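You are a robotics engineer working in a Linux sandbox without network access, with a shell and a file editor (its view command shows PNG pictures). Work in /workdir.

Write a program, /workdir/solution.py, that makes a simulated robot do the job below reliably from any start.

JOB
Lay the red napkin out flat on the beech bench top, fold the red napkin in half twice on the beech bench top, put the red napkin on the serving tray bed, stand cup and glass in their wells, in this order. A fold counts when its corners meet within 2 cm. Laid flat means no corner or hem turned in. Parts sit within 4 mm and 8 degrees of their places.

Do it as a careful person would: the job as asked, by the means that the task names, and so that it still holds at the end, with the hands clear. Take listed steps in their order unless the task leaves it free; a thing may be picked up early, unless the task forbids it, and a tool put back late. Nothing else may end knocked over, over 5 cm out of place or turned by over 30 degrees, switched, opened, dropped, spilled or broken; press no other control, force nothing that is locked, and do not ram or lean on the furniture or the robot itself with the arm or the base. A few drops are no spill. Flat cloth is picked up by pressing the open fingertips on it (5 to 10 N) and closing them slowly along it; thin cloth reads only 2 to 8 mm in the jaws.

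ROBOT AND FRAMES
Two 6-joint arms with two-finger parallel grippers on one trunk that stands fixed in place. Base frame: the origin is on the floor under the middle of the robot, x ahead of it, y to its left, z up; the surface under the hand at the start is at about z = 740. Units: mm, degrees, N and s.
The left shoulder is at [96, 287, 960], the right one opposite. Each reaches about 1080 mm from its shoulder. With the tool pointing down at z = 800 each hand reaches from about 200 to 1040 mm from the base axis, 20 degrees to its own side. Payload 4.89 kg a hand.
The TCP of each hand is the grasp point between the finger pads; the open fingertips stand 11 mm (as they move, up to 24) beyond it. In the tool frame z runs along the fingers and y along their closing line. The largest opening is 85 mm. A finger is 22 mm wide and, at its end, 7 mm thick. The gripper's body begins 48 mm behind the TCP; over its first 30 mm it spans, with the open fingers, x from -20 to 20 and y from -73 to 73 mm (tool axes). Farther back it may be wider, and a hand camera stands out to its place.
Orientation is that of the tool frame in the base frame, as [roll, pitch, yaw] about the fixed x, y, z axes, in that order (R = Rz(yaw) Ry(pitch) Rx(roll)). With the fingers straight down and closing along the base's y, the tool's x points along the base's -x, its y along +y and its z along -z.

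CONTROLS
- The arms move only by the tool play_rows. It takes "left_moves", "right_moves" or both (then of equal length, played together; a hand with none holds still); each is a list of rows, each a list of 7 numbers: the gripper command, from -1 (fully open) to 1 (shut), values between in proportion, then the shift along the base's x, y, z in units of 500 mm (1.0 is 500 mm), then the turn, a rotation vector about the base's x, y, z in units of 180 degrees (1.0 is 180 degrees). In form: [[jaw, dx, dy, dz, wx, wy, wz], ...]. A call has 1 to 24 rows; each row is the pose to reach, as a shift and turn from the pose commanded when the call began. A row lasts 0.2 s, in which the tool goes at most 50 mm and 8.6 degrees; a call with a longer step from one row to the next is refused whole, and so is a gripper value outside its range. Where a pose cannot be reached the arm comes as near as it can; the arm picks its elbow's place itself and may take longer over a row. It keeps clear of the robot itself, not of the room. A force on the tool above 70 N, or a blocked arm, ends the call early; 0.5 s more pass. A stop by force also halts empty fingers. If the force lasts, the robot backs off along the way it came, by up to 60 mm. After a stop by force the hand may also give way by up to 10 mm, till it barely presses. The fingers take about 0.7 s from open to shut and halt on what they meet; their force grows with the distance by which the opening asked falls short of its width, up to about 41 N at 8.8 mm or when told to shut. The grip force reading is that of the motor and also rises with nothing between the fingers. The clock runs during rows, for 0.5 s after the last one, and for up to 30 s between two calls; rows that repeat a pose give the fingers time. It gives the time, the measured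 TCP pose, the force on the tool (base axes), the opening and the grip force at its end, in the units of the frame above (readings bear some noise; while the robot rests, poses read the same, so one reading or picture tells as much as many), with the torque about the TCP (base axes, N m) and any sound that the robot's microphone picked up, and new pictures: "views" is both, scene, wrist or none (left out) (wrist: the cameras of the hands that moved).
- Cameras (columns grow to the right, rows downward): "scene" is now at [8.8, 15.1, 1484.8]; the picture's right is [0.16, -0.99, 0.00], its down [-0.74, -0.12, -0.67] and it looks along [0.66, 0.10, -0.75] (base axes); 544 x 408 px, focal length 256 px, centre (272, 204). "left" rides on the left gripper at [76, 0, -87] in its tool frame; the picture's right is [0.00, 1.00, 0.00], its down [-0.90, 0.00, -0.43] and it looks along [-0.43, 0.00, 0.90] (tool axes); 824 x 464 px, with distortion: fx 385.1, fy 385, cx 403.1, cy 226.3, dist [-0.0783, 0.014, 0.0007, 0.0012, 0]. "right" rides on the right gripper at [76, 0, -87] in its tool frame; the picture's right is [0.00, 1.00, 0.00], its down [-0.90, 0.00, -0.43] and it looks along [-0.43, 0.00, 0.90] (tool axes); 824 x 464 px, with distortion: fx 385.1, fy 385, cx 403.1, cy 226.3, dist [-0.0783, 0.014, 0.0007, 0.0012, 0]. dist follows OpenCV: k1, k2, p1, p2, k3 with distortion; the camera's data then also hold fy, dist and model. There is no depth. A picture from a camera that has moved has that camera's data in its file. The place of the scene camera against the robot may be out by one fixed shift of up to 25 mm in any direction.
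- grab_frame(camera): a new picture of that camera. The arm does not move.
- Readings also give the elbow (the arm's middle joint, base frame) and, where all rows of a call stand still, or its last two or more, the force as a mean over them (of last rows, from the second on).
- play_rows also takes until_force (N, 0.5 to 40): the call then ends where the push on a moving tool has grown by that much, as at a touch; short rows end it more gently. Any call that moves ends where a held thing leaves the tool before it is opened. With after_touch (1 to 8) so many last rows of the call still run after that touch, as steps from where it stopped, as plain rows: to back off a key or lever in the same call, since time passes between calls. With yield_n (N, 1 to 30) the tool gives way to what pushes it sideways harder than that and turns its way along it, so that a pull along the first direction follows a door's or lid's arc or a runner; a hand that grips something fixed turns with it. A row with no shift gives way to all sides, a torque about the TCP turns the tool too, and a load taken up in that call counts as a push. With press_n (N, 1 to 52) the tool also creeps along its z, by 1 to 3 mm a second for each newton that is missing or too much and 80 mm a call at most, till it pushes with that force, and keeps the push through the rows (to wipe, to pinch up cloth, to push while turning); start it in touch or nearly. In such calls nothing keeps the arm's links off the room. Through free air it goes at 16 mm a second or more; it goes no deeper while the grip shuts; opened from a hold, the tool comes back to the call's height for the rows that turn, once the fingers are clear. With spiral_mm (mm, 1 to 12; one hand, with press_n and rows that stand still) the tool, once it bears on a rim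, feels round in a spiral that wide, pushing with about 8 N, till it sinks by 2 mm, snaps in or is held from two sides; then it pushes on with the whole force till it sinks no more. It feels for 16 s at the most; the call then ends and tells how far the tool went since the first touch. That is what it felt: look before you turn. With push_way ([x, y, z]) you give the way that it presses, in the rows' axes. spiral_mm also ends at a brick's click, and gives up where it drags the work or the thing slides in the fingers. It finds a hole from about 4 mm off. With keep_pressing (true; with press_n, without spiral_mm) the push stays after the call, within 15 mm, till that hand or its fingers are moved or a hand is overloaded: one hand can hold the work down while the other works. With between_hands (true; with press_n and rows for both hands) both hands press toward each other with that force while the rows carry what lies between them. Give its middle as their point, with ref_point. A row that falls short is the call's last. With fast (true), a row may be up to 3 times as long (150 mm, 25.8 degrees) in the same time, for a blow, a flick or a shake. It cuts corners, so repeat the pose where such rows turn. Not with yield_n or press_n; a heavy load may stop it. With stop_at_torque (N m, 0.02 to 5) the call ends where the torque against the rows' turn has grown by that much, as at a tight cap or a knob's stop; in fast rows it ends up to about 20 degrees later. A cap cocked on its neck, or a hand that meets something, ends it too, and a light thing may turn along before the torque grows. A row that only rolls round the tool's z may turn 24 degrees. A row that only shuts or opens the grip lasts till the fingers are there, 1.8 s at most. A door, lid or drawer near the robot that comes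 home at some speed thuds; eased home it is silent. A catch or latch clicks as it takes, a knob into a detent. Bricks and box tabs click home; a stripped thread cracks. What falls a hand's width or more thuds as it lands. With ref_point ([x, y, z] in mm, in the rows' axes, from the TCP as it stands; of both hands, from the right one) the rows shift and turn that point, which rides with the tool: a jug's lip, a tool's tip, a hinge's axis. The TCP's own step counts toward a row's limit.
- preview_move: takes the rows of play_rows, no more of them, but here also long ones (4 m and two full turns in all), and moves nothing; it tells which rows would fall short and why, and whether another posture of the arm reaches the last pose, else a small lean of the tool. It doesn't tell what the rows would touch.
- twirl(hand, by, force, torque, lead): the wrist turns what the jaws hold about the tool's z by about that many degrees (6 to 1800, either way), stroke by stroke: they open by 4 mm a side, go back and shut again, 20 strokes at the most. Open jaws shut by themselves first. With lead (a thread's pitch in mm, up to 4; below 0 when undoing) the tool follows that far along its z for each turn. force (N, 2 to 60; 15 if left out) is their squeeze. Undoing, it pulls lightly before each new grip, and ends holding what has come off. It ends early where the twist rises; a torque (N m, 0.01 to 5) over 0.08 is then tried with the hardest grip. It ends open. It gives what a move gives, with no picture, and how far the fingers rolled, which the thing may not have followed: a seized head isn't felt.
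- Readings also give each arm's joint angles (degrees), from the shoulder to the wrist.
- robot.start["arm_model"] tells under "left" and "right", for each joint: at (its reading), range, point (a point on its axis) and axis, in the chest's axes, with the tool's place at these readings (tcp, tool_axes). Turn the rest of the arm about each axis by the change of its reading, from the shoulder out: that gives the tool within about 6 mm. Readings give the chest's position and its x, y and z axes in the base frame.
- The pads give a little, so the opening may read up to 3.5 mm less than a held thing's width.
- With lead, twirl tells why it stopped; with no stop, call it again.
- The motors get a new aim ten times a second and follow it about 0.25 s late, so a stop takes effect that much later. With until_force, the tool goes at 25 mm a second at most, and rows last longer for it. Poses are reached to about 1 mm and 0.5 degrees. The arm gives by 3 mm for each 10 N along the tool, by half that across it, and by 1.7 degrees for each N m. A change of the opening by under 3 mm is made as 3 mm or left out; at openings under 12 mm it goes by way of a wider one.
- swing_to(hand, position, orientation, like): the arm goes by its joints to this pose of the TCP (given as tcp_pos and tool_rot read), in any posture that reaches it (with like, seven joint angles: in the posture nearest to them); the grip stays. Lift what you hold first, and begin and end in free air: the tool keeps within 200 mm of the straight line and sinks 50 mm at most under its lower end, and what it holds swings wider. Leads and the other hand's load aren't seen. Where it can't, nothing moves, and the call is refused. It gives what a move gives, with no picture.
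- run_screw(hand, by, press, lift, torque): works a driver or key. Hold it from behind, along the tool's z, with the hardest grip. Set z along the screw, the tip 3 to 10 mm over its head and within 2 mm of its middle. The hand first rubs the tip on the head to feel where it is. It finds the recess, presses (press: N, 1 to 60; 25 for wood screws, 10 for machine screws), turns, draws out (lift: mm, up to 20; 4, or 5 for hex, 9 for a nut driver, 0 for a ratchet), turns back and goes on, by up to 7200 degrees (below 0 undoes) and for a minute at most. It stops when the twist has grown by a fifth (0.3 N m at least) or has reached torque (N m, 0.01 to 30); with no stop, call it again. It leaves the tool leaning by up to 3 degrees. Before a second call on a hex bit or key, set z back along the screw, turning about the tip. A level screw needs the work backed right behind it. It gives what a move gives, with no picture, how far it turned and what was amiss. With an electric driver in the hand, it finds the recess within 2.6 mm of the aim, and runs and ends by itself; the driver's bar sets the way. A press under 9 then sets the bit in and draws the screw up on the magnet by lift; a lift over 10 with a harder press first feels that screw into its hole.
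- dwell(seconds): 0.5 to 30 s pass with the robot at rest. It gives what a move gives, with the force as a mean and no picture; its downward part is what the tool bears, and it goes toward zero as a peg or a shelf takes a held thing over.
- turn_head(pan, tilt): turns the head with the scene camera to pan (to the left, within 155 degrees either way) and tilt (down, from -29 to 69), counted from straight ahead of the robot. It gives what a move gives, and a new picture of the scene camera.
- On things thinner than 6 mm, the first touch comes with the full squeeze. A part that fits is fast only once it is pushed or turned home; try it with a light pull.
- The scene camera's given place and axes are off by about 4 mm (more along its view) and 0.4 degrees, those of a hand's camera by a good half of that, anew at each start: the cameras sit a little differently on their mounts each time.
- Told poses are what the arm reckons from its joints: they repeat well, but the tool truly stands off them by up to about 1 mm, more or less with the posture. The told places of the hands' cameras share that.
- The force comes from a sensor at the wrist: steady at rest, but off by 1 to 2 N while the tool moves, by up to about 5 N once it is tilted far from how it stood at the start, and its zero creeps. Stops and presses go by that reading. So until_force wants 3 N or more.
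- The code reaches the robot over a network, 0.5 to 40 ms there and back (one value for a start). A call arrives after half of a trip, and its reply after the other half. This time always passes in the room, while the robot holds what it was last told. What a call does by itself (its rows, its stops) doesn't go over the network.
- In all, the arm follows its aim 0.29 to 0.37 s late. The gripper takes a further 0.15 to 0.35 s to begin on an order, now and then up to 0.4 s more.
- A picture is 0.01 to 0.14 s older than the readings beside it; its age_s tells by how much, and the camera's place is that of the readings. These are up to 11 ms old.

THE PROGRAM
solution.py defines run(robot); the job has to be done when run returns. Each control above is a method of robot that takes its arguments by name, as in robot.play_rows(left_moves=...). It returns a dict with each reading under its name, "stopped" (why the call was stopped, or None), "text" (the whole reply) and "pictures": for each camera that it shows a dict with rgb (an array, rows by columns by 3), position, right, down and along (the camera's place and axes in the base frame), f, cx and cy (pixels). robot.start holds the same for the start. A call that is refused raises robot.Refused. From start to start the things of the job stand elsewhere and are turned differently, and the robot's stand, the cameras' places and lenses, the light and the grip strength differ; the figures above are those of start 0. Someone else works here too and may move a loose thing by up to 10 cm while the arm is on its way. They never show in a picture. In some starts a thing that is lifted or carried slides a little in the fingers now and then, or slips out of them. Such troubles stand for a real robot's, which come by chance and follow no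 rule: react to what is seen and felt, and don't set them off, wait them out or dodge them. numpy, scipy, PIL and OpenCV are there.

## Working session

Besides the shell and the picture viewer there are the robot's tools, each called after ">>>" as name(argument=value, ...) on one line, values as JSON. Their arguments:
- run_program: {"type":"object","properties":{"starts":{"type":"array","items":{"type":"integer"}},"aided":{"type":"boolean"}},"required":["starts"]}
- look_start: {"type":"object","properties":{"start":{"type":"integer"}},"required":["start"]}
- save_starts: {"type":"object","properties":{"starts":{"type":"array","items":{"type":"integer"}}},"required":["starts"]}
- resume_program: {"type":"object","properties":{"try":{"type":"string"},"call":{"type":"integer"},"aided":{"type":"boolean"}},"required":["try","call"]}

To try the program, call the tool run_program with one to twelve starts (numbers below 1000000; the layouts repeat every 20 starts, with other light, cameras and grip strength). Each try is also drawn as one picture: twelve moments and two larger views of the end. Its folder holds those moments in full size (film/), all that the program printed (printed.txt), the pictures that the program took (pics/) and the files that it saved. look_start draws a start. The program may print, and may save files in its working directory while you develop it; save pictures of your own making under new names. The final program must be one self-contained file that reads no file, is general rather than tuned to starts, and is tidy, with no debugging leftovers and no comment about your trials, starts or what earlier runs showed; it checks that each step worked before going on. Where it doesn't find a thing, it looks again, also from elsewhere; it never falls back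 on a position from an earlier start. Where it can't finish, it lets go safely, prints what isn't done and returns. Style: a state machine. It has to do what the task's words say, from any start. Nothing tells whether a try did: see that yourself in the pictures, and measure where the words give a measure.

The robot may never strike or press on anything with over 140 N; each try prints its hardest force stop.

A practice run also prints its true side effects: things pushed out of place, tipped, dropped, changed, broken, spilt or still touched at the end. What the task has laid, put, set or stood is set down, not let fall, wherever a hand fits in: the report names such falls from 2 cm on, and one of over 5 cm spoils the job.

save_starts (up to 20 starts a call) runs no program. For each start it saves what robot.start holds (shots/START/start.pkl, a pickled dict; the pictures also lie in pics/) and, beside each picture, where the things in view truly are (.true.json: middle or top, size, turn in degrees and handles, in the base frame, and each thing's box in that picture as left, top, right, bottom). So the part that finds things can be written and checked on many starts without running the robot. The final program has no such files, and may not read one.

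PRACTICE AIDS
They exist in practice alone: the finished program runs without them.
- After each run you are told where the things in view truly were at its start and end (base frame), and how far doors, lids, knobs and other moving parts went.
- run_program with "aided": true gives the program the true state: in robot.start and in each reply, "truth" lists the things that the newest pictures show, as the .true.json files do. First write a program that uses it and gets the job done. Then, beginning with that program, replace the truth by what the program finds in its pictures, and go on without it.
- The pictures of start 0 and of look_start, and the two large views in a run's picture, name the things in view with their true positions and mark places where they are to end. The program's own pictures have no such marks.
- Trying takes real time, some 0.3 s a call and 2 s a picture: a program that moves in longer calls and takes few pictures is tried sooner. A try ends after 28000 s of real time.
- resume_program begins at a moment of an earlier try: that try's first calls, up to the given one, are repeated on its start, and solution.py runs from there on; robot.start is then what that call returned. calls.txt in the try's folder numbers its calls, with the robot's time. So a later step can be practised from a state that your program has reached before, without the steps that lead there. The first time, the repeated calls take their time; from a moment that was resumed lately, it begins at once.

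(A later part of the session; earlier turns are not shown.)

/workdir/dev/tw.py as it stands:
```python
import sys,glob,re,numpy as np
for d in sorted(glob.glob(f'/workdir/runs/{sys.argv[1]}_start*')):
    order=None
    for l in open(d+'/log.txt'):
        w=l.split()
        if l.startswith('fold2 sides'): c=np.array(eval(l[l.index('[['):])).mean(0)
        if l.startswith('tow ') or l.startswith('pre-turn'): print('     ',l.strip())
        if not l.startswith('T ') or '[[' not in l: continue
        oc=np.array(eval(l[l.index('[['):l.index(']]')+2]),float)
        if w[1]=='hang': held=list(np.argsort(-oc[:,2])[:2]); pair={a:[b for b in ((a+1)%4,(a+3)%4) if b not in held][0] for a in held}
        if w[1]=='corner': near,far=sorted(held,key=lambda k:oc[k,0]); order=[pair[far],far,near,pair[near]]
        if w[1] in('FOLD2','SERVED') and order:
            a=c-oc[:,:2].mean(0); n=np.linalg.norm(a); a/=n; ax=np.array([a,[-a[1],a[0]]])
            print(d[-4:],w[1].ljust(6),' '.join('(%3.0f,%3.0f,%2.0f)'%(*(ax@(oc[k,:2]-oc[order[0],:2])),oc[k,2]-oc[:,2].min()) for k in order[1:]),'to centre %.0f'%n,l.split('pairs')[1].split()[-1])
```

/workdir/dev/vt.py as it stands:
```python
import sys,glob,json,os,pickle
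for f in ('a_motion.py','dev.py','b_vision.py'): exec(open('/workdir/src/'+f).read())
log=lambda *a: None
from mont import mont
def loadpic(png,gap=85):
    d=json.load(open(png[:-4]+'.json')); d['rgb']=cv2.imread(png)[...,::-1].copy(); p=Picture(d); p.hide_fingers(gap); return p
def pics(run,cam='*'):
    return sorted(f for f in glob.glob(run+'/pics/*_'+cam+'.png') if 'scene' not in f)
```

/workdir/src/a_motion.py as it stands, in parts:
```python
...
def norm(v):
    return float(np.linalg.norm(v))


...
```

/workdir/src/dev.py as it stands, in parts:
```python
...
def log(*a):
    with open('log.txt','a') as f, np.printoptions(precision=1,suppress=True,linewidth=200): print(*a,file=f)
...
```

```bash
cd /workdir/dev; cat > mc.py <<'E'
import numpy as np
r=np.random.default_rng(0);N=100000
def sim(f1,f2,tow,cut=99):
    a=r.normal(size=(N,2))*f1;b=r.normal(size=(N,2))*f1;c=r.normal(size=(N,2))*f2
    ok=(np.linalg.norm(a,axis=1)<cut)&(np.linalg.norm(b,axis=1)<cut)
    L=np.stack([-a/2,a/2,c+b/2,c-b/2],1)+r.normal(size=(N,4,2))*tow
    L=np.concatenate([L,np.broadcast_to(np.array([0,1.5,4,5.])[None,:,None],(N,4,1))],2)[ok]
    D=np.linalg.norm(L[:,:,None]-L[:,None],axis=-1)
    return '%.2f %.2f %.2f'%((D.max((1,2))<20).mean(),(np.max([D[:,0,1],D[:,2,3],D[:,0,3],D[:,1,2]],0)<20).mean(),(np.linalg.norm(L-L.mean(1,keepdims=True),axis=-1).max(1)<20).mean())
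for f1 in (7,5,4):
  for f2 in (9,6,4):
    print(f1,f2,*[f'| tow {t}: '+sim(f1,f2,t) for t in (5,3,1)])
E
python3 mc.py; python3 k1.py 098 | cut -c1-200 | head -50
```

```text
7 9 | tow 5: 0.36 0.44 0.93 | tow 3: 0.52 0.61 0.98 | tow 1: 0.62 0.70 0.99
7 6 | tow 5: 0.48 0.57 0.97 | tow 3: 0.71 0.78 1.00 | tow 1: 0.84 0.88 1.00
7 4 | tow 5: 0.57 0.64 0.99 | tow 3: 0.82 0.86 1.00 | tow 1: 0.93 0.94 1.00
5 9 | tow 5: 0.44 0.53 0.96 | tow 3: 0.63 0.71 0.99 | tow 1: 0.74 0.79 1.00
5 6 | tow 5: 0.59 0.67 0.99 | tow 3: 0.83 0.88 1.00 | tow 1: 0.93 0.96 1.00
5 4 | tow 5: 0.69 0.75 1.00 | tow 3: 0.93 0.95 1.00 | tow 1: 0.99 1.00 1.00
4 9 | tow 5: 0.47 0.56 0.97 | tow 3: 0.67 0.74 0.99 | tow 1: 0.78 0.82 1.00
4 6 | tow 5: 0.63 0.72 0.99 | tow 3: 0.87 0.91 1.00 | tow 1: 0.96 0.97 1.00
4 4 | tow 5: 0.74 0.80 1.00 | tow 3: 0.96 0.97 1.00 | tow 1: 1.00 1.00 1.00
2000 |l inhand ( -5, 32,  3) kick (-15,  1,-10) est-true ( -3,  6,  0) bot moved ( -1,  3, -5) err (  3, -1,  1)
     |r inhand ( -8, 34,-13) kick ( 28,  9,  2) est-true ( -1, 23,  0) bot moved (  0, -1,  0) err ( 44, 30,  2) inset 37 excess 45
2000 |l inhand (-13, 32,  1) kick ( -0,  3,-12) est-true ( -8,  3,  0) bot moved ( -3,  2,  0) err (  7, -1,  2)
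     |r inhand ( -7, 38,  1) kick (-16, -2,-11) est-true ( -5,  1,  0) bot moved ( -4, -0, -9) err (  1, -0,  1) inset 37 excess 75
2001 |l inhand ( -9, 33,  1) kick ( -8, -1,-10) est-true ( -2,  5,  0) bot moved ( -3,  0,  0) err (  9,  0, -4)
     |r inhand (-17, 35,  1) kick ( -7,  2,-14) est-true (  1,  4,  0) bot moved (  0, -0,  0) err (  2,  4, -1) inset 37 excess 79
2002 |l inhand (-20, 31,  3) kick ( -3,  5,-13) est-true (  0,  2,  0) bot moved ( -7,  1,  0) err (  9,  0,  3)
     |r inhand (-16, 35, -2) kick (-12,  1,-11) est-true ( -7,  4,  0) bot moved (  4, -0,  1) err (-14,  3, -4) inset 37 excess 84
2003 |l inhand ( -7, 30,  3) kick ( -9,  2,-12) est-true ( -4,  5,  0) bot moved ( -1,  1, -1) err (  6, -1,  2)
     |r inhand (-18, 37,  3) kick ( -9,  2,-16) est-true ( -3,  4,  0) bot moved (  0, -0,  1) err ( -5,  6, -3) inset 37 excess 74
2008 |l inhand ( -6, 33, 20) kick (-17,  2,-20) est-true ( -7,  3,  0) bot moved (  0,  4,  0) err ( -5, -3, 13)
     |r inhand (-12, 38, -1) kick ( -6,-11, -9) est-true (-12,  1,  0) bot moved (-10,  1, -9) err (  5,-10, -4) inset 37 excess 84
2009 |l inhand ( -3, 16, 17) kick (-21,  9,-11) est-true ( -5,  8,  0) bot moved (  0,  5,  2) err ( -4, -9, 17)
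     |r inhand ( -9, 35,  0) kick ( -2, -1, -8) est-true ( -7, -0,  0) bot moved ( -5, -0, -5) err ( 12, -3,  2) inset 37 excess 80
2010 |l inhand (-16, 33,  6) kick (-12, -9,-18) est-true ( -6, -2,  0) bot moved (  1,  0,  0) err (-10,-23,  1)
     |r inhand (-18, 52, 24) kick (-13,  4,-37) est-true (-11, -2,  0) bot moved ( -5,  2,-10) err (-12,  7,  0) inset 45 excess 100
2010 |l inhand ( -7, 32,  2) kick (-12,  2,-10) est-true ( -7, -1,  0) bot moved (-12,  1,  0) err ( 11, -5,  5)
     |r inhand (  9, 45,  8) kick (-22,  0,-13) est-true ( -4,  3,  0) bot moved (  2,  3,  0) err (  6,  8,  8) inset 37 excess 79
2011 |l inhand ( -6, 33, -1) kick ( -6,  1,-10) est-true ( -5,  3,  0) bot moved ( -4, -1, -1) err ( 12,  1, -8)
     |r inhand (-19, 33, -2) kick ( -4,  4,-11) est-true ( -2,  4,  0) bot moved ( -3, -0, -8) err (  3,  4,  0) inset 37 excess 79
2011 |l inhand (-22, 26, -5) kick (  4,  3, -8) est-true ( -1,  2,  0) bot moved ( 19, -2, -2) err (-13, -8, -3)
     |r inhand ( -5, 22,-11) kick (-28,  1, -1) est-true ( -3, -4,  0) bot moved (-28,  5,  1) err ( 17,-27, -3) inset 41 excess 92
2012 |l inhand (-13, 20, 12) kick (-32, 10,-18) est-true ( -2, -3,  0) bot moved (-22,  5, -1) err (  0,-15,  6)
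     |r inhand (-12, 42,  4) kick (-10, -6,-17) est-true ( -6,  3,  0) bot moved (  7, -2, -9) err (-10,  4, -1) inset 37 excess 77
2014 |l inhand (  9, 23, 28) kick (-38, 11,-33) est-true (  6, -1,  0) bot moved ( -7,  1,  2) err (  9, -7,  5)
     |r inhand (-12, 44,  3) kick (-16, -5, -9) est-true (  5,  1,  0) bot moved (  5, -0,  0) err ( -3,  1,  7) inset 39 excess 88
2017 |l inhand ( -3, 19, 15) kick (-21, 13, -7) est-true (  3,  6,  0) bot moved (  0,  0,  0) err (  4,  1, 21)
     |r inhand ( -1, 33,  0) kick (-10, -5, -8) est-true ( -8,  3,  0) bot moved ( -5,  1,  0) err ( 11, -7,  0) inset 37 excess 83
2018 |l inhand ( -8, 32,  1) kick (-12,  2,-11) est-true (  3, -3,  0) bot moved ( -2,  0, -1) err ( 10, -6, -3)
     |r inhand (-20, 32,  2) kick ( -6,  4,-15) est-true ( -3,  4,  0) bot moved ( -1, -1, -1) err ( -3,  4, -2) inset 37 excess 78
2018 |l inhand ( 10, 30, 20) kick (-16, -2, -4) est-true (  4,  2,  0) bot moved ( -2,  0,  0) err ( 25,-15, 29)
     |r inhand ( -4, 21, 14) kick (-21, -6,-13) est-true ( -9,  3,  0) bot moved (  0,  1,  0) err ( -9,-27,  9) inset 45 excess 99
```

```bash
cd /workdir/dev; python3 tw.py 098 | cut -c1-220; python3 tw.py 097 | cut -c1-220; cat sn.py | head -30; ls ../runs | tail -45 | tr '\n' ' '
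```

```text
2000 FOLD2  ( -2, 11, 0) ( -0, 28,26) (-15,  8,19) to centre 107 37.7]
2000 FOLD2  ( -4, 12, 0) (  1, 34, 6) (-19, 15, 1) to centre 109 33.9]
      tow 42 turn 85
2000 SERVED ( -5, 12, 0) ( -1, 34, 8) (-21, 21, 0) to centre 107 34.8]
2002 FOLD2  (-15,  7, 0) ( -6, -5, 2) (-18,  7, 3) to centre 110 19.7]
2002 FOLD2  (-15,  7, 0) ( -8, -9, 0) (-20,  7, 0) to centre 112 21.4]
      tow 42 turn -39
2002 SERVED (-13, 10, 0) (-10,-16, 0) (-23, 18, 0) to centre 118 35.7]
2003 FOLD2  (-10, -4, 0) (  5, 23,28) ( -6, 15,17) to centre 108 41.7]
2003 FOLD2  (-10, -4, 0) ( -2, 28,12) ( -5, 18, 3) to centre 109 35.6]
      tow 42 turn -16
2003 SERVED ( -6, -2, 0) (  4, 29,15) (  3, 18, 6) to centre 114 35.6]
2009 FOLD2  (  7, -1, 1) ( 28, 22, 9) ( 21,  4,22) to centre 108 36.1]
2009 FOLD2  (  2,  0, 1) ( 24, 17, 4) ( 18,  5, 9) to centre 110 30.1]
      pre-turn [0. 0.] -51.800658036148434
2009 FOLD2  (  3,  1, 1) ( 17,  8, 6) ( 20,  6,21) to centre 111 29.4]
      tow 42 turn 7
2009 SERVED (  8,  4, 2) ( 24, 13, 6) ( 31, 20,19) to centre 111 41.1]
2014 FOLD2  ( -4,  2, 0) ( 26, 12,11) (-10,  1, 5) to centre 104 38.2]
2014 FOLD2  ( -4,  1, 0) ( 25, 10, 6) (-10, -1, 9) to centre 104 36.9]
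      tow 42 turn 7
2014 SERVED (  0,  0, 0) ( 29, 11, 7) (-18,-21, 1) to centre 107 ]
2017 FOLD2  ( 17,  2, 1) (  3, 15, 0) (  4, 10,17) to centre 109 22.3]
2017 FOLD2  ( 17,  2, 1) ( -2, 10, 0) (  3, 12,11) to centre 111 21.1]
      tow 42 turn -40
2017 SERVED ( 26,  3, 1) (  5,  6, 1) ( 17, 16,11) to centre 112 26.3]
2018 FOLD2  ( 10,  4,16) ( 43,  8,13) ( 22, 38,14) to centre 103 ]
2018 FOLD2  (  9,  6, 8) ( 43,  9,13) ( 22, 38,14) to centre 103 ]
      pre-turn [0. 0.] -158.36985015336768
2018 FOLD2  (  8,  8, 8) ( 39, 16,12) ( 20, 45,15) to centre 102 ]
      tow 42 turn 15
2018 SERVED (  9,  9, 8) ( 33, 20, 7) ( 21, 47,18) to centre 109 54.1]
art5 FOLD2  ( -2, -3, 0) (-19,-10, 1) (-20, -5, 9) to centre 115 22.5]
art5 FOLD2  ( -6, -3, 0) (-23,-18, 0) (-24,-11, 1) to centre 117 29.2]
      tow 42 turn -55
art5 SERVED ( -6, -2, 1) (-23,-21, 0) (-23, -9, 1) to centre 122 31.1]
art5 SERVED ( -6, -2, 1) (-23,-21, 0) (-24, -7, 0) to centre 125 31.1]
art5 SERVED ( -6, -2, 0) (-23,-21, 0) (-25, -0, 0) to centre 122 31.1]
art5 FOLD2  ( -6, -2, 1) (-22,-19, 1) (-24,  1, 1) to centre 122 29.3]
art5 FOLD2  ( -6, -2, 1) (-22,-19, 1) (-24,  1, 1) to centre 121 29.3]
# sn.py run tag start:index ... -> top-down views of what the program saw at logged moments
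from vt import *
import re
def timed(d):
    ts=[float(l.split()[1]) for l in open(d+'/calls.txt') if 'grab_frame' in l]
    fs=sorted(glob.glob(d+'/pics/*.png'))[3:]
    return list(zip(ts,fs))
def colour(P,g,z=2.):
    m=Map(P,g,z)
    return np.ascontiguousarray(np.dstack([np.exp(m.mix(np.float32(v)))-6 for v in np.eye(3)[::-1]]).clip(0,255).astype(np.uint8))
def moments(d,tag):
    out=[];t0=0
    for l in open(d+'/log.txt'):
        if l.startswith('== '): t0=float(l.split()[2])
        if l.startswith('T '+tag): out.append((t0,float(l.split()[3]),np.array(eval(l[l.index('[['):l.index(']]')+2]))))
    return out
if __name__=='__main__':
    run,tag=sys.argv[1:3]; ims=[]; half=float(os.environ.get('HALF',240)); px=int(os.environ.get('PX',380))
    for a in sys.argv[3:]:
        s,idx=a.split(':'); d=f'/workdir/runs/{run}_start{s}'; M=moments(d,tag)
        for i in (range(len(M)) if idx=='*' else map(int,idx.split(','))):
            t0,t1,oc=M[i]
            P=[loadpic(f) for t,f in timed(d) if t0<t<=t1+0.05 and 'scene' not in f]
            c=(oc[:,:2].min(0)+oc[:,:2].max(0))/2
            if tag=='FOLD1' or tag=='FOLD2' or tag=='SERVED':
                g=Grid.around(c,330,3.); m=Map(P,g,2.); r=g.morph((m.mix(RED)>0.45)&m.seen,cv2.MORPH_CLOSE,8); lab,n=ndimage.label(r); k=1+np.argmax(ndimage.sum(r,lab,range(1,n+1))); c=g.points()[lab==k].mean(0)
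            g=Grid.around(c,half,2*half/px); im=colour(P,g)
            for q in oc: cv2.circle(im,tuple(((q[:2]-g.low)/g.cell)[::-1].astype(int).tolist()),3,(255,0,0),-1)
            im=np.ascontiguousarray(im[::-1,::-1][:px,:px]); cv2.putText(im,f'{s}:{i}',(3,15),0,0.55,(0,255,0),2); ims.append(im)
    n=int(os.environ.get('COLS',4))
072_start2 072_start3 072_start4 072_start5 072_start6 072_start7 072_start8 072_start9 073_start5 074_start5 075_start5 076_start5 077_start5 078_start5 079_start5 080_start5 081_start5 082_start5 083_start5 084_start5 085_start5 086_start5 087_start5 088_start5 089_start5 090_start5 091_start5 092_start5 093_start5 094_start5 095_start5 096_start5 097_start5 098_start2000 098_start2001 098_start2002 098_start2003 098_start2008 098_start2009 098_start2010 098_start2011 098_start2012 098_start2014 098_start2017 098_start2018 
```

```bash
cd /workdir/dev; HALF=130 PX=330 COLS=4 python3 sn.py 098 FOLD2 2000:1 2002:1 2003:1 2009:1 2014:1 2017:1 && cp m.png m1.png; HALF=130 PX=330 COLS=6 python3 sn.py 098 SERVED 2000:0 2002:0 2003:0 2009:0 2014:0 2017:0; cp m.png m2.png;  HALF=130 PX=330 COLS=6 python3 sn.py 098 FOLD2 2000:1 2002:1 2003:1 2009:1 2014:1 2017:1; python3 -c "
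import cv2,numpy as np
a=cv2.imread('m.png');b=cv2.imread('m2.png');cv2.imwrite('m.png',np.vstack([a,b]))"
```

```text
(no output)
```

View /workdir/dev/m.png

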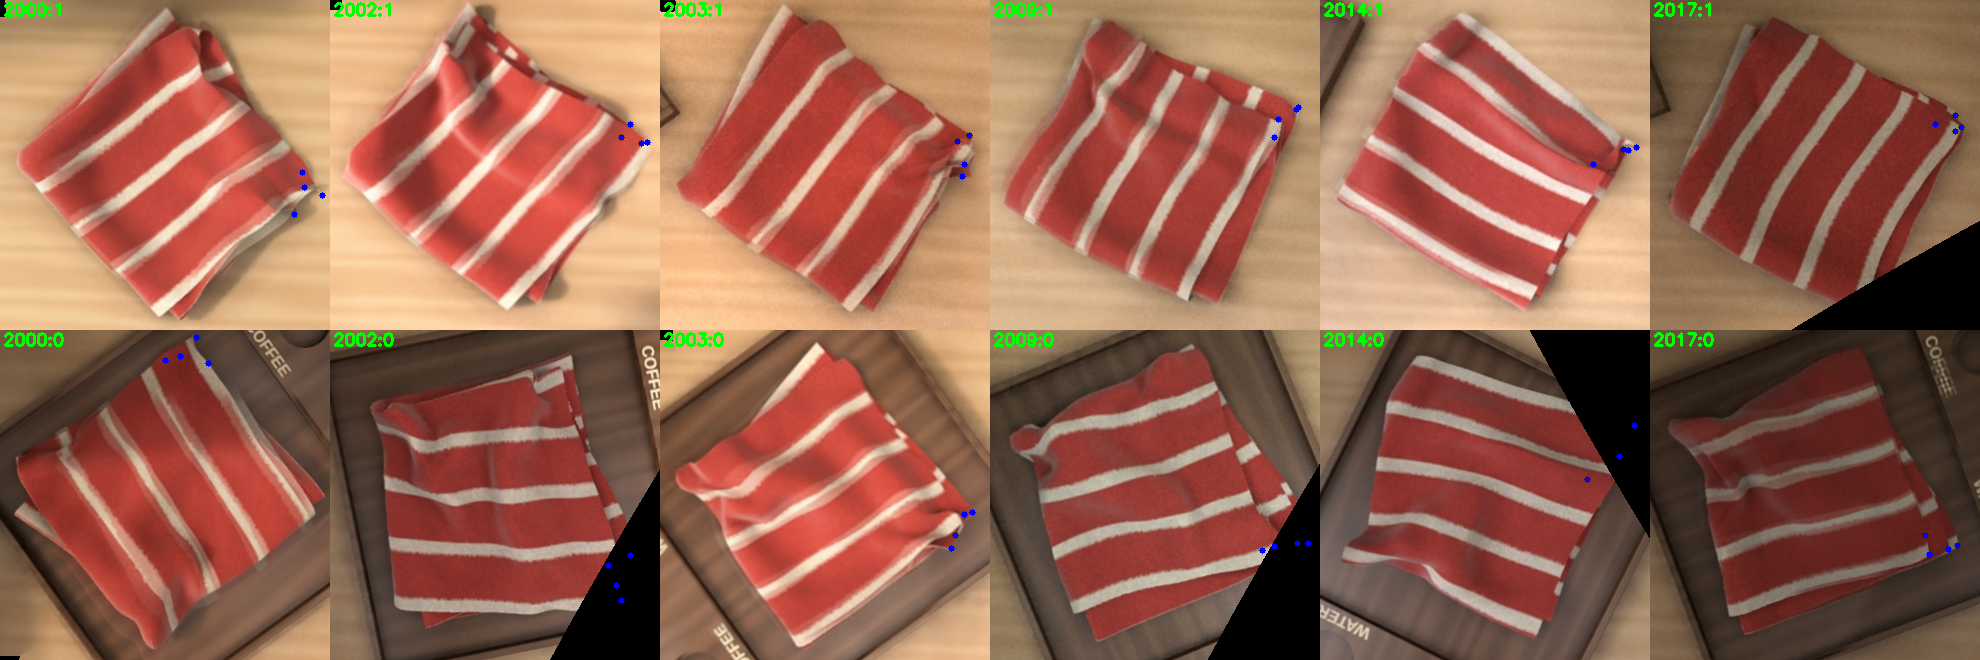

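```bash
cd /workdir/runs; cut -c1-230 064_start4/log.txt | head -40; for r in 068 069; do cut -c1-200 ${r}_start4/log.txt | grep -v corners| head -14; done; ls 064_start4 068_start4
```

```text
variant {}
Q start t 249.3 [[793, -184, 1], [779, 149, 16], [450, 180, 1], [454, -176, 1]] sides 334 331 356 339 diag 500 460 top 16.0 open 0.99
quad 1.008 sides [359.6 342.1 357.2 349.6] diag [506.3 489.7] blunt [ 0.9  1.9  7.9 21. ] dents [-6.9  8.6 15.3  5.6]
pinched t 261.5 | l [786.6, 126.7, 741.2, -91.1, -0.0, -0.1] F[-0.7, -1.2, 7.3] gap 1.9 ff 22.2 | r [786.7, -145.9, 741.2, 89.6, 0.1, 0.2] F[0.7, -0.3, 6.8] gap 1.9 ff 23.9
Q RE hang t 266.9 [[406, -173, 370], [406, 159, 379], [420, 181, 36], [437, -166, 43]] sides 332 344 347 329 diag 487 468 top 379.0 open 0.08
Q RE below t 270.8 [[407, -173, 65], [407, 158, 74], [419, 183, -269], [417, -169, -262]] sides 331 344 352 327 diag 488 469 top 74.0 open 0.06
Q RE laid t 275.6 [[800, -172, 18], [792, 159, 26], [467, 187, 1], [472, -170, 1]] sides 331 327 357 328 diag 490 460 top 26.0 open 0.95
Q RE off t 278.1 [[815, -172, 4], [797, 151, 18], [467, 187, 1], [472, -170, 1]] sides 324 332 357 343 diag 500 457 top 18.0 open 0.98
quad 0.999 sides [361.3 347.9 349.7 346.1] diag [506.9 486.4] blunt [ 2.8  2.3  6.7 15.4] dents [-3.5 10.1 12.8  3.8]
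pinched t 300.0 | l [643.8, 171.9, 741.5, -89.5, 0.2, 0.4] F[1.1, 1.3, 8.8] gap 2.2 ff 3.8 | r [645.8, -153.8, 741.6, 90.4, 0.3, -0.2] F[-1.8, -0.7, 9.0] gap 4.1 ff 4.0
Q F1 hang t 304.6 [[406, -190, 52], [430, 141, 58], [416, 180, 48], [400, -178, 48]] sides 332 43 358 14 diag 370 321 top 219.0 open 0.09
Q F1 below t 307.4 [[409, -190, -99], [438, 140, -90], [427, 179, -101], [403, -178, -103]] sides 331 42 358 14 diag 369 320 top 69.0 open 0.1
Q F1 laid t 310.9 [[496, -190, 4], [487, 160, 1], [490, 179, 1], [494, -179, 9]] sides 350 19 358 12 diag 369 339 top 20.0 open 0.5
Q F1 off t 313.4 [[496, -190, 4], [488, 161, 1], [491, 179, 1], [494, -179, 9]] sides 351 18 358 12 diag 369 340 top 15.0 open 0.52
R F1 [ 11.  18. 340. 351. 358. 369.] 
quad 0.522 sides [372.4 169.1 360.7 175.5] diag [402.7 407.2] blunt [ 5.5  3.  10.2  2.1] dents [-0.9  4.8  6.3  4.2]
variant {}
Q start t 318.9 [[496, -190, 4], [488, 161, 1], [491, 179, 1], [494, -179, 9]] sides 351 18 358 12 diag 369 340 top 15.0 open 0.52
quad 0.522 sides [373.1 170.  361.1 175.1] diag [404.1 407.1] blunt [ 5.8  3.7 11.6  1.9] dents [-1.1  5.7  6.6  3.6]
grips {'left': array([ 641.3,   -2.8,  740. , -179.4,  -12. ,   -0.1]), 'right': array([518.4,  -4.1, 740. ,   0.6,  12. ,   0.1])} 45.550799285383476
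pinched t 338.9 | l [639.3, -3.3, 743.9, -179.6, -11.7, -0.5] F[-2.5, -0.5, 11.0] gap 6.3 ff 4.9 | r [523.0, -3.4, 744.3, 0.6, 12.5, 0.1] F[3.6, -0.3, 9.1] gap 3.3 ff 10.0
Q pinched t 338.9 [[499, -156, 4], [495, 126, 1], [493, 136, 1], [497, -141, 8]] sides 282 10 277 16 diag 292 267 top 32.0 open 0.41
Q F2 hang t 345.9 [[411, -90, 43], [415, -95, 67], [407, -102, 61], [415, -91, 60]] sides 25 12 14 17 diag 22 8 top 239.0 open 0.07
Q F2 below t 348.8 [[413, -91, -106], [417, -96, -82], [409, -103, -87], [416, -90, -89]] sides 25 12 15 17 diag 23 9 top 90.0 open 0.07
Q F2 laid t 353.0 [[504, -89, 1], [520, -96, 1], [515, -101, 4], [518, -93, 1]] sides 17 8 9 15 diag 17 4 top 44.0 open 0.24
Q F2 off t 355.5 [[508, -93, 1], [524, -100, 1], [519, -104, 3], [522, -97, 1]] sides 17 7 8 15 diag 16 4 top 26.0 open 0.26
R F2 [ 4.  6.  8. 15. 16. 17.] [[-10, 6], [6, -2], [1, -6], [4, 2]]
variant {'t2': 0}
Q start t 318.9 [[496, -190, 4], [488, 161, 1], [491, 179, 1], [494, -179, 9]] sides 351 18 358 12 diag 369 340 top 15.0 open 0.52
quad 0.522 sides [175.3 373.7 169.9 362.2] diag [408.3 404.4] blunt [ 3.   5.6  3.8 11.4] dents [ 4.5 -0.9  5.8  6.6]
grips {'left': array([ 641.3,   -2.1,  740. , -179.3,  -12. ,   -0.2]), 'right': array([519.3,  -3.7, 740. ,   0.7,  12. ,   0.2])} 44.78966540828506
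pinched t 339.3 | l [640.2, -3.6, 743.7, -179.3, -11.8, -0.4] F[0.6, -0.4, 8.9] gap 6.3 ff 2.7 | r [522.5, -3.1, 743.9, 0.6, 11.9, 0.3] F[2.9, -0.2, 9.7] gap 4.4 ff 2.5
Q pinched t 339.3 [[498, -156, 4], [485, 120, 1], [487, 138, 1], [499, -143, 6]] sides 276 18 281 13 diag 294 263 top 35.0 open 0.41
Q F2 hang t 346.3 [[417, -63, 41], [431, -82, 78], [419, -83, 61], [421, -59, 56]] sides 44 21 25 16 diag 28 33 top 234.0 open 0.07
Q F2 below t 349.1 [[417, -64, -109], [431, -83, -71], [419, -85, -89], [421, -60, -94]] sides 45 22 26 16 diag 29 34 top 84.0 open 0.07
Q F2 laid t 352.8 [[508, -68, 2], [532, -95, 1], [515, -93, 1], [525, -71, 1]] sides 36 17 24 17 diag 26 25 top 38.0 open 0.24
Q F2 off t 355.3 [[509, -68, 2], [534, -95, 1], [516, -94, 1], [526, -71, 1]] sides 37 18 25 17 diag 27 25 top 29.0 open 0.28
R F2 [17. 18. 25. 25. 27. 37.] [[-12, 14], [13, -13], [-5, -12], [5, 11]]
064_start4:
calls.txt
f1.png
film
film.png
log.txt
pics
printed.txt
re.png
solution.py

068_start4:
calls.txt
f2.png
film
film.png
log.txt
pics
printed.txt
solution.py
```

```bash
cd /workdir/dev; cat > ins.py <<'E'
import sys,glob,re,numpy as np
run=sys.argv[1]
for d in sorted(glob.glob(f'/workdir/runs/{run}_start*'),key=lambda d:int(d.split('start')[1])):
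    print('---',d.split('start')[1]); prev=None;n=0
    for l in open(d+'/log.txt'):
        w=l.split()
        if l.startswith('== '):
            if w[1]=='first_fold': n+=1
            if n and w[1]!='first_fold': break
            if w[1]!='inspect': prev=w[1]
        if l.startswith('stretched'): print('     ',' '.join(w[:5]))
        if l.startswith('T ') and '[[' in l and w[1] in('inspected','ironed','hang'):
            oc=np.array(eval(l[l.index('[['):l.index(']]')+2]),float); s=np.linalg.norm(oc-np.roll(oc,-1,0),axis=1)
            print(f'{prev:14} t{w[3]:6} sides',s.round().astype(int),'dd',round(np.linalg.norm(oc[0]-oc[2])-np.linalg.norm(oc[1]-oc[3])),'z',(oc[:,2]-740).astype(int),'top',float(w[w.index('top')+1])-740,'open',w[w.index('open')+1])
E
python3 ins.py 098
```

```text
--- 2000
look_at_napkin t117.1  sides [186  96 124 206] dd -2 z [ 1 15 14  9] top 39.0 open 0.36
open_heap      t134.5  sides [191 101 123 206] dd 0 z [ 1 12 18  8] top 37.0 open 0.36
      stretched from 188 to 199
open_heap      t172.8  sides [345 343 212 206] dd -4 z [15 15  1  2] top 32.0 open 0.75
relay          t207.8  sides [350 342 353 336] dd 13 z [3 2 1 2] top 15.0 open 0.97
first_fold     t231.9  sides [334 338 296 281] dd 9 z [ 53 385 371  78] top 396.0 open 0.12
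--- 2001
look_at_napkin t153.6  sides [211 107 124 222] dd 14 z [ 1 19 13  9] top 39.0 open 0.36
      stretched from 196 to 266
open_heap      t196.9  sides [257 346 226 242] dd -17 z [8 1 1 2] top 36.0 open 0.84
      stretched from 265 to 268
relay          t231.4  sides [351 349 355 337] dd 13 z [1 2 1 1] top 10.0 open 0.99
first_fold     t250.3  sides [333 345 338 329] dd 15 z [ 52 384 391  53] top 398.0 open 0.09
--- 2002
look_at_napkin t123.2  sides [217 143 135 212] dd -18 z [ 1 18 19  9] top 38.0 open 0.36
open_heap      t140.8  sides [224 147 134 213] dd -15 z [ 1 13 19  9] top 37.0 open 0.37
      stretched from 196 to 270
open_heap      t181.0  sides [288 344 227 332] dd 83 z [8 1 1 2] top 30.0 open 0.84
relay          t215.4  sides [350 340 351 343] dd 19 z [9 7 1 1] top 15.0 open 0.97
first_fold     t234.4  sides [333 330 331 326] dd 13 z [ 56 385 383  53] top 397.0 open 0.1
--- 2003
look_at_napkin t122.0  sides [193  99 123 208] dd -1 z [ 1 16 13  9] top 41.0 open 0.36
open_heap      t137.3  sides [198 106 123 209] dd 1 z [ 1 14 19  8] top 41.0 open 0.36
      stretched from 191 to 243
open_heap      t181.1  sides [300 346 206 212] dd -6 z [2 2 1 3] top 35.0 open 0.8
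relay          t214.5  sides [350 346 352 332] dd 13 z [2 3 1 1] top 11.0 open 0.97
first_fold     t233.4  sides [331 338 336 323] dd 13 z [ 55 386 388  53] top 398.0 open 0.1
--- 2008
look_at_napkin t143.0  sides [182  92 120 203] dd -3 z [ 1 15 19  7] top 39.0 open 0.37
      stretched from 183 to 200
open_heap      t182.2  sides [322 246 222 198] dd 62 z [15  1  1  3] top 32.0 open 0.71
      stretched from 204 to 211
relay          t220.9  sides [338 246 348 237] dd 5 z [14  4  1  1] top 18.0 open 0.82
      stretched from 260 to 267
relay          t269.2  sides [345 351 336 348] dd 12 z [ 1 13 11  1] top 15.0 open 0.97
smooth_corners t283.7  sides [347 351 336 349] dd 14 z [ 1 13 11  1] top 15.0 open 0.97
relay          t320.8  sides [332 341 352 341] dd 22 z [ 1 23 13  1] top 23.0 open 0.98
first_fold     t342.2  sides [329 341 340 328] dd 35 z [ 58  66 403 386] top 403.0 open 0.09
--- 2009
look_at_napkin t108.1  sides [199 106 122 206] dd 0 z [ 1 18 15  9] top 40.0 open 0.36
look_at_napkin t139.1  sides [186 114 128 199] dd -15 z [ 2 19 12  8] top 38.0 open 0.35
open_heap      t155.9  sides [191 124 129 198] dd -19 z [ 2 19  6  8] top 38.0 open 0.35
open_heap      t191.8  sides [295 132 135 334] dd 111 z [20 12 14 13] top 40.0 open 0.38
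open_heap      t227.6  sides [315 338 282 311] dd 84 z [10  1 12  2] top 32.0 open 0.82
relay          t262.0  sides [339 330 344 343] dd 16 z [11  1 21 12] top 21.0 open 0.97
relay          t298.4  sides [345 341 349 327] dd 1 z [ 3  1 15  7] top 15.0 open 0.98
first_fold     t318.8  sides [328 316 345 334] dd 13 z [ 56 383 398  54] top 398.0 open 0.08
--- 2010
look_at_napkin t183.4  sides [227 120 125 226] dd 13 z [ 1 17 13  9] top 39.0 open 0.37
open_heap      t200.6  sides [234 122 126 231] dd 20 z [ 1 15 15  9] top 38.0 open 0.37
draw_out       t235.8  sides [148 110 161 146] dd -186 z [ 1 15 10 10] top 39.0 open 0.31
open_heap      t277.5  sides [ 44  85 180 250] dd -149 z [ 1 19  2  4] top 42.0 open 0.3
open_heap      t313.2  sides [179 221 299 100] dd -37 z [ 2 13  1  2] top 30.0 open 0.41
open_heap      t346.8  sides [357 255 316 347] dd -63 z [ 4  1 14  1] top 26.0 open 0.89
relay          t383.0  sides [336 343 344 339] dd -8 z [26  1 12  1] top 28.0 open 0.97
first_fold     t403.5  sides [333 328 320 342] dd 20 z [405 387  60  66] top 405.0 open 0.08
--- 2011
look_at_napkin t135.8  sides [188  96 122 208] dd -1 z [ 1 14 14  8] top 42.0 open 0.36
      stretched from 183 to 217
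open_heap      t175.3  sides [337 351 223 216] dd -4 z [18  2  1  2] top 34.0 open 0.79
relay          t206.3  sides [350 348 354 338] dd 6 z [1 5 1 1] top 13.0 open 0.98
smooth_corners t221.3  sides [352 348 354 343] dd 11 z [1 5 1 1] top 10.0 open 0.99
relay          t256.9  sides [326 340 353 330] dd 31 z [1 1 1 5] top 14.0 open 0.97
relay          t292.7  sides [345 350 354 342] dd 11 z [1 1 1 1] top 11.0 open 0.98
first_fold     t312.8  sides [324 346 337 338] dd 12 z [ 58 382 390  53] top 397.0 open 0.09
--- 2012
look_at_napkin t183.7  sides [229 126 120 214] dd 7 z [ 1  9 19  8] top 37.0 open 0.37
      stretched from 198 to 262
open_heap      t225.8  sides [304 338 222 226] dd 2 z [10  1  1  3] top 26.0 open 0.8
      stretched from 254 to 265
relay          t262.0  sides [354 338 352 334] dd 24 z [1 7 1 1] top 12.0 open 0.97
smooth_corners t281.7  sides [354 338 352 336] dd 26 z [1 7 1 1] top 12.0 open 0.97
      stretched from 255 to 262
relay          t324.7  sides [354 345 353 342] dd 19 z [13  4  1  1] top 15.0 open 0.97
smooth_corners t345.4  sides [356 345 353 343] dd 21 z [1 4 1 1] top 13.0 open 0.97
first_fold     t370.0  sides [305 317 337 344] dd 32 z [ 96 395 388  53] top 413.0 open 0.12
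--- 2014
look_at_napkin t141.5  sides [200 106 123 211] dd 5 z [ 1 18 13  9] top 38.0 open 0.36
      stretched from 191 to 262
open_heap      t183.0  sides [330 348 225 234] dd 26 z [11  1  1  3] top 29.0 open 0.82
      stretched from 265 to 267
relay          t223.5  sides [349 350 353 335] dd 21 z [12  3  1  1] top 17.0 open 0.97
      stretched from 251 to 267
relay          t256.8  sides [351 353 351 331] dd 27 z [14  1  1  1] top 18.0 open 0.98
relay          t291.5  sides [351 352 353 345] dd 20 z [5 3 1 1] top 12.0 open 0.99
      stretched from 263 to 267
relay          t329.0  sides [352 355 353 338] dd 22 z [9 2 1 1] top 17.0 open 0.97
      stretched from 264 to 267
relay          t367.7  sides [334 240 337 342] dd 38 z [1 2 1 3] top 21.0 open 0.91
      stretched from 252 to 267
relay          t400.4  sides [339 300 342 348] dd 25 z [4 1 2 1] top 28.0 open 0.93
open_heap      t433.2  sides [335 312 352 341] dd 56 z [16 10  4 11] top 16.0 open 0.98
first_fold     t451.9  sides [340 316 335 353] dd 38 z [ 58  74 388 409] top 409.0 open 0.09
--- 2017
look_at_napkin t131.5  sides [174  86 123 203] dd -14 z [ 1 11 14  9] top 40.0 open 0.36
open_heap      t147.4  sides [181  98 127 205] dd -15 z [ 1 11  6  8] top 38.0 open 0.36
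      stretched from 185 to 250
open_heap      t180.3  sides [321 335 317 234] dd -16 z [ 4  1 12  3] top 39.0 open 0.81
relay          t215.2  sides [340 334 348 338] dd 18 z [ 1  1 20  3] top 20.0 open 0.98
first_fold     t235.3  sides [330 318 348 335] dd 11 z [ 52 382 399  52] top 399.0 open 0.08
--- 2018
look_at_napkin t131.9  sides [216 115 124 219] dd 2 z [ 1 18 13  9] top 41.0 open 0.37
      stretched from 204 to 266
open_heap      t175.2  sides [247 345 226 263] dd -11 z [14  2  1  3] top 29.0 open 0.83
      stretched from 264 to 268
relay          t207.9  sides [350 347 354 347] dd 21 z [1 6 1 1] top 13.0 open 0.99
smooth_corners t222.1  sides [350 347 354 348] dd 22 z [1 6 1 1] top 13.0 open 0.99
first_fold     t243.3  sides [328 342 337 345] dd 22 z [ 54 382 390  54] top 397.0 open 0.08
```

```bash
cd /workdir/src; cat x_t.py | cut -c1-250 | sed -n 1,30p; echo ......; sed -n 6,22p x_w.py | cut -c1-250; cd ../runs; for r in $(seq 73 96); do d=0${r}_start5; f=$(for x in ../src/x_[n-z].py; do l=$(tail -3 $x | head -1); grep -qF -- "$l" $d/solution.py && basename $x; done | tr '\n' ' '); echo "$r $f $(grep -h '^variant' $d/log.txt | sed -E "s/'layout.*'spine': \[\[[^a-z]*//" | cut -c9-110) | $(grep -hE '^R ' $d/log.txt | tail -1 | tr -s ' ' | cut -c1-110)"; done
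```

```text
def ready(E,h,p,op):
    H=E.hands; H.move({h:[at_height(p,5+0.19*norm(p[4:])-13*(op/85)**2.4)]},step=25.,short=True)
def close_on(E,h,op,to,f=6):
    gaps=[op]*5+list(np.linspace(op,max(to,12),int((op-max(to,12))/7)+2)[1:])+[to]*(2 if to else 6); E.hands.grip([h],gaps,press_n=f)
def scoop_poses(h,edge,n,side,a,gap,d,end):
    c,s=heading(a); P=lambda x,z: nearest_yaw(h,pose(edge+x*n,z,bearing(n)+side,a*n))
    x,z=d+gap/2*c,(gap/2+7)*s+1
    return [P(x-90*s,z+90*c),P(x,z),P(*end)]
def take_edge(E,tip,u,v,ids):
    H=E.hands; op,to,ll=V.get('op',60),V.get('to',32),V.get('ll',32); edge=tip+(V.get('side',8)+op/2)*u
    L=nearest_yaw('left',pose(edge+V.get('D',40)*v,0,bearing(v),-ll*v)); gap=V.get('gap',44)
    w=scoop_poses('right',edge,v,90,V.get('a',45),gap,V.get('d',6),V.get('end',(24,20)))
    H.travel({'left':at_height(L,HOVER),'right':w[0]},gap=op); ready(E,'left',L,op); close_on(E,'left',op,to,V.get('f',6)); H.holding['left']='napkin'
    rel(E,'arched',tip,ids); crop(H,'left')
    H.move({'right':[w[1]]},step=15.,gap=gap,short=True); crop(H,'right')
    gaps=list(np.linspace(gap,12,5)[1:])+[0]*4; ts=np.clip(np.arange(8)/4,0,1)
    H.play({'right':[w[1]+t*(w[2]-w[1]) for t in ts]},{'right':gaps}); crop(H,'right'); H.holding.update(right='napkin',left=None)
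    p=H.pose('left'); back=lambda d: p-np.r_[d*tool_axes(p)[:,2],0,0,0]
    tolerant(lambda: H.move({'left':[back(4)]*2+[back(90)]},gap=to+16,short=True,step=25)); rel(E,'gripped',tip,ids); crop(H,'right')
def fold2(E,oc):
    H=E.hands; order=np.argsort(oc[:,1]); ids=order[2:]; tip,goal=oc[ids,:2].mean(0),oc[order[:2],:2].mean(0)
    u=unit(goal-tip); v=left_of(u)
    take_edge(E,tip,u,v,ids)
    a,b=np.array(V['spine'],float); op=V.get('ops',40); ends,ins=V.get('ends',18),V.get('ins',12)
    S=nearest_yaw('left',pose(a+ends*u-ins*v,0,bearing(u)))
    H.travel({'left':at_height(S,100)},gap=85); c=Cloth([H.picture('left')],E.layout.bench,Grid.around(a,70,1.),4)
    a2=a+u*((c.border(a-35*v,u)-a)@u)+v*((c.border(a+30*u,-v)-a)@v); log('R spine moved',a2-a)
    S=nearest_yaw('left',pose(a2+ends*u-ins*v,0,bearing(u),V.get('tilt',-5)*v))
    H.move({'left':[at_height(S,40)]},gap=op); ready(E,'left',S,op); crop(H,'left'); close_on(E,'left',op,0); H.holding['left']='napkin'; crop(H,'left'); now=rel(E,'both',tip,ids)
    b=b+now[order[:2],:2].mean(0)-goal; goal=now[order[:2],:2].mean(0); P=H.poses(); b2=V.get('b',40); aside=V.get('side',8)+V.get('op',60)/2
......
def take_edge(E,tip,u,v,ids):
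    H=E.hands; op,to,ll=V.get('op',70),V.get('to',42),V.get('ll',32); edge=tip+(V.get('side',8)+op/2)*u
    L=nearest_yaw('left',pose(edge+V.get('D',44)*v,0,bearing(v),-ll*v)); gap=V.get('gap',32); a=V.get('a',58); d=V.get('d',12)
    c,s=heading(a); P=lambda x,z: nearest_yaw('right',pose(edge+x*v,z,bearing(v)+90,a*v)); z=(gap/2+7)*s+V.get('dz',1); x=gap/2*c
    H.travel({'left':at_height(L,HOVER),'right':P(x-100,130)},gap=op); ready(E,'left',L,op); close_on(E,'left',op,to,V.get('f',6)); H.holding['left']='napkin'
    rel(E,'arched',tip,ids); crop(H,'left')
    H.move({'right':[P(x-30,z+15),P(x-14,z)]},step=25.,gap=gap,short=True)
    H.move({'right':[P(x+d,z)]},step=8.,gap=gap,short=True); crop(H,'right'); log('R clear',clearance(*H.poses().values()),H.force('right'))
    gaps=list(np.linspace(gap,12,4)[1:])+[0]*5; ts=np.array([.2,.4,.6,.6,.8,1,1,1]); first,last=P(x+d,z),P(d+V.get('dx',1),7*s+V.get('rise',9))
    H.play({'right':[first+t*(last-first) for t in ts]},{'right':gaps}); crop(H,'right'); H.holding.update(right='napkin',left=None)
    p=H.pose('left'); back=lambda d: p-np.r_[d*tool_axes(p)[:,2],0,0,0]
    tolerant(lambda: H.move({'left':[back(4)]*2+[back(90)]},gap=to+16,short=True,step=25)); rel(E,'gripped',tip,ids); crop(H,'right'); crop(H,'left')
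def fold2(E,oc):
    H=E.hands; order=np.argsort(oc[:,1]); ids=order[2:]; tip,goal=oc[ids,:2].mean(0),oc[order[:2],:2].mean(0)
    u=unit(goal-tip); v=left_of(u); q=E.quad; a,b=[q.corners[np.argmax(q.corners@(v+w*u))] for w in (-1,1)]
    take_edge(E,tip,u,v,ids)
    if H.gap('right')<1.9 or V.get('only'): return
73 x_n.py x_r.py x_w.py x_y.py x_z.py  {'layout': [[382, -346], [1170, 850], [686.6, 371.6, 264]], 'line': [[609.1, -16.7], [431.1, -16.3]],  | R hang [[-59, 2, 42], [-63, 10, 57], [-64, -4, 42], [-56, 0, 39]] max 22.0 gaps [2.7, 10.5] Fz [0.2, 0.6] M [-
74 x_n.py x_r.py x_w.py x_y.py x_z.py  {'layout': [[382, -346], [1170, 850], [686.6, 371.6, 264]], 'line': [[609.1, -16.7], [431.1, -16.3]],  | R hang [[-83, 0, 58], [-85, 4, 76], [-72, -4, 62], [-57, -4, 54]] max 37.0 gaps [2.7, 3.9] Fz [0.6, 0.3] M [-0
75 x_n.py x_r.py x_w.py x_y.py x_z.py  {'layout': [[382, -346], [1170, 850], [686.6, 371.6, 264]], 'line': [[609.1, -16.7], [431.1, -16.3]],  | R hang [[41, 40, 1], [-71, 0, 61], [-57, 4, 45], [25, -23, 1]] max 134.0 gaps [3.3, 9.6] Fz [0.3, -0.3] M [-0.
76 x_n.py x_r.py x_w.py x_y.py x_z.py  {'layout': [[382, -346], [1170, 850], [686.6, 371.6, 264]], 'line': [[609.1, -16.7], [431.1, -16.3]],  | R hang [[-58, 0, 33], [-65, 5, 59], [-77, 0, 58], [-68, -5, 56]] max 31.0 gaps [3.3, 2.4] Fz [0.5, 0.7] M [-0.
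77 x_n.py x_r.py x_w.py x_y.py x_z.py  {'layout': [[382, -346], [1170, 850], [686.6, 371.6, 264]], 'line': [[609.1, -16.7], [431.1, -16.3]],  | 
78 x_n.py x_r.py x_w.py x_y.py x_z.py  {'layout': [[382, -346], [1170, 850], [686.6, 371.6, 264]], 'line': [[609.1, -16.7], [431.1, -16.3]],  | R pinched [[-78, 147, 1], [-79, 138, 3], [-79, -144, 1], [-80, -136, 1]] max 292.0 gaps [87.9, 87.9] Fz [30.3,
79 x_n.py x_r.py x_w.py x_y.py x_z.py  {'layout': [[382, -346], [1170, 850], [686.6, 371.6, 264]], 'line': [[609.1, -16.7], [431.1, -16.3]],  | R hang [[-70, -2, 46], [-73, 8, 63], [-80, 0, 62], [-53, -3, 44]] max 33.0 gaps [3.3, 2.7] Fz [0.1, 0.2] M [-0
80 x_n.py x_r.py x_w.py x_y.py x_z.py  {'layout': [[382, -346], [1170, 850], [686.6, 371.6, 264]], 'line': [[609.1, -16.7], [431.1, -16.3]],  | R hang [[49, 30, 1], [-78, 8, 72], [-56, 4, 57], [86, -17, 1]] max 181.0 gaps [7.2, 9.3] Fz [0.6, 0.3] M [-0.0
81 x_n.py x_r.py x_w.py x_y.py x_z.py  {'layout': [[382, -346], [1170, 850], [686.6, 371.6, 264]], 'line': [[609.1, -16.7], [431.1, -16.3]],  | R hang [[23, -10, 16], [-65, 8, 74], [-66, 2, 63], [5, -30, 21]] max 108.0 gaps [3.6, 9.6] Fz [0.4, -0.5] M [0
82 x_n.py x_o.py x_r.py x_w.py x_y.py x_z.py  {'layout': [[382, -346], [1170, 850], [686.6, 371.6, 264]], 'line': [[609.1, -16.7], [431.1, -16.3]]} | R hang [[-71, -1, 55], [-75, 6, 70], [-44, 0, 51], [-37, 0, 51]] max 43.0 top 239.0 gaps [3.3, 10.5] F [[0.8, 
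83 x_n.py x_o.py x_r.py x_w.py x_y.py x_z.py  {'layout': [[382, -346], [1170, 850], [686.6, 371.6, 264]], 'line': [[609.1, -16.7], [431.1, -16.3]],  | R hang [[-35, 0, 46], [-50, 13, 67], [-34, -3, 42], [-24, 0, 38]] max 41.0 top 240.0 gaps [3.6, 3.6] F [[-0.9,
84 x_q.py x_r.py x_u.py x_w.py x_y.py x_z.py  {'layout': [[382, -346], [1170, 850], [686.6, 371.6, 264]], 'line': [[609.1, -16.7], [431.1, -16.3]],  | R pinched [[-53, 176, 2], [-80, 159, 1], [-76, -164, 1], [-55, -162, 1]] pairs [ 21. 32. 342.] top 19.0 gaps [
85 x_r.py x_s.py x_u.py x_w.py x_y.py x_z.py  {'layout': [[382, -346], [1170, 850], [686.6, 371.6, 264]], 'line': [[609.1, -16.7], [431.1, -16.3]],  | R unreachable
86 x_r.py x_s.py x_u.py x_w.py x_y.py x_z.py  {'layout': [[382, -346], [1170, 850], [686.6, 371.6, 264]], 'line': [[609.1, -16.7], [431.1, -16.3]],  | R released [[4, -3, 2], [5, 3, 2]] pairs [ 6. 9. 358.] top 16.0 gaps [20.1, 84.9]
87 x_r.py x_s.py x_u.py x_w.py x_y.py x_z.py  {'layout': [[382, -346], [1170, 850], [686.6, 371.6, 264]], 'line': [[609.1, -16.7], [431.1, -16.3]],  | R released [[7, -6, 8], [8, 0, 10]] pairs [ 6. 6. 354.] top 18.0 gaps [85.2, 20.1]
88 x_r.py x_s.py x_u.py x_w.py x_y.py x_z.py  {'layout': [[382, -346], [1170, 850], [686.6, 371.6, 264]], 'line': [[609.1, -16.7], [431.1, -16.3]],  | R released [[89, -27, 2], [38, 8, 3]] pairs [ 9. 62. 357.] top 25.0 gaps [19.5, 85.2]
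89 x_r.py x_u.py x_w.py x_y.py x_z.py  { | R arched [[1, -17, 30], [11, -4, 22]] pairs [ 7. 18. 335.] top 30.0 gaps [29.7, 69.9]
90 x_r.py x_u.py x_w.py x_y.py x_z.py  { | R quad [182.6 169.7 179.3 191.2] blunt [4.8 2.2 3.3 5.2] dents [4. 5.5 6.7 5.8]
91 x_r.py x_t.py x_u.py x_w.py x_y.py x_z.py  { | R free True [(62, True, True), (83, True, True), (77, True, True), (79, True, True), (58, True, True), (59, Tr
92 x_r.py x_t.py x_u.py x_v.py x_w.py x_y.py x_z.py  { | R quad [350.9 166.9 361.1 173.3] blunt [2.9 0.4 1.6 3.3] dents [ 7.6 4.6 -1.4 9.7]
93 x_r.py x_t.py x_u.py x_v.py x_w.py x_y.py x_z.py  { | R free False [(54, True, np.False_), (74, True, True), (78, True, True), (77, True, True), (60, True, True), (
94 x_r.py x_t.py x_u.py x_v.py x_w.py x_y.py x_z.py  {cols': 5} | R quad [180.3 152.1 178.6 181. ] blunt [ 1.4 5.6 10.6 20.9] dents [-1.3 10.7 17.9 3.3]
95 x_r.py x_t.py x_u.py x_v.py x_w.py x_y.py x_z.py  {cols': 4} | R peel [[44, -4, 25], [17, 9, 12]] pairs [ 5. 33. 353.] top 137.0 gaps [2.1, 84.9]
96 x_r.py x_t.py x_u.py x_v.py x_w.py x_y.py x_z.py  {cols': 4, 'yc': -50} | R quad [172.6 185.9 186.1 187.3] blunt [12.6 4.9 2.9 14.6] dents [14. 0.1 1.1 11.9]
```

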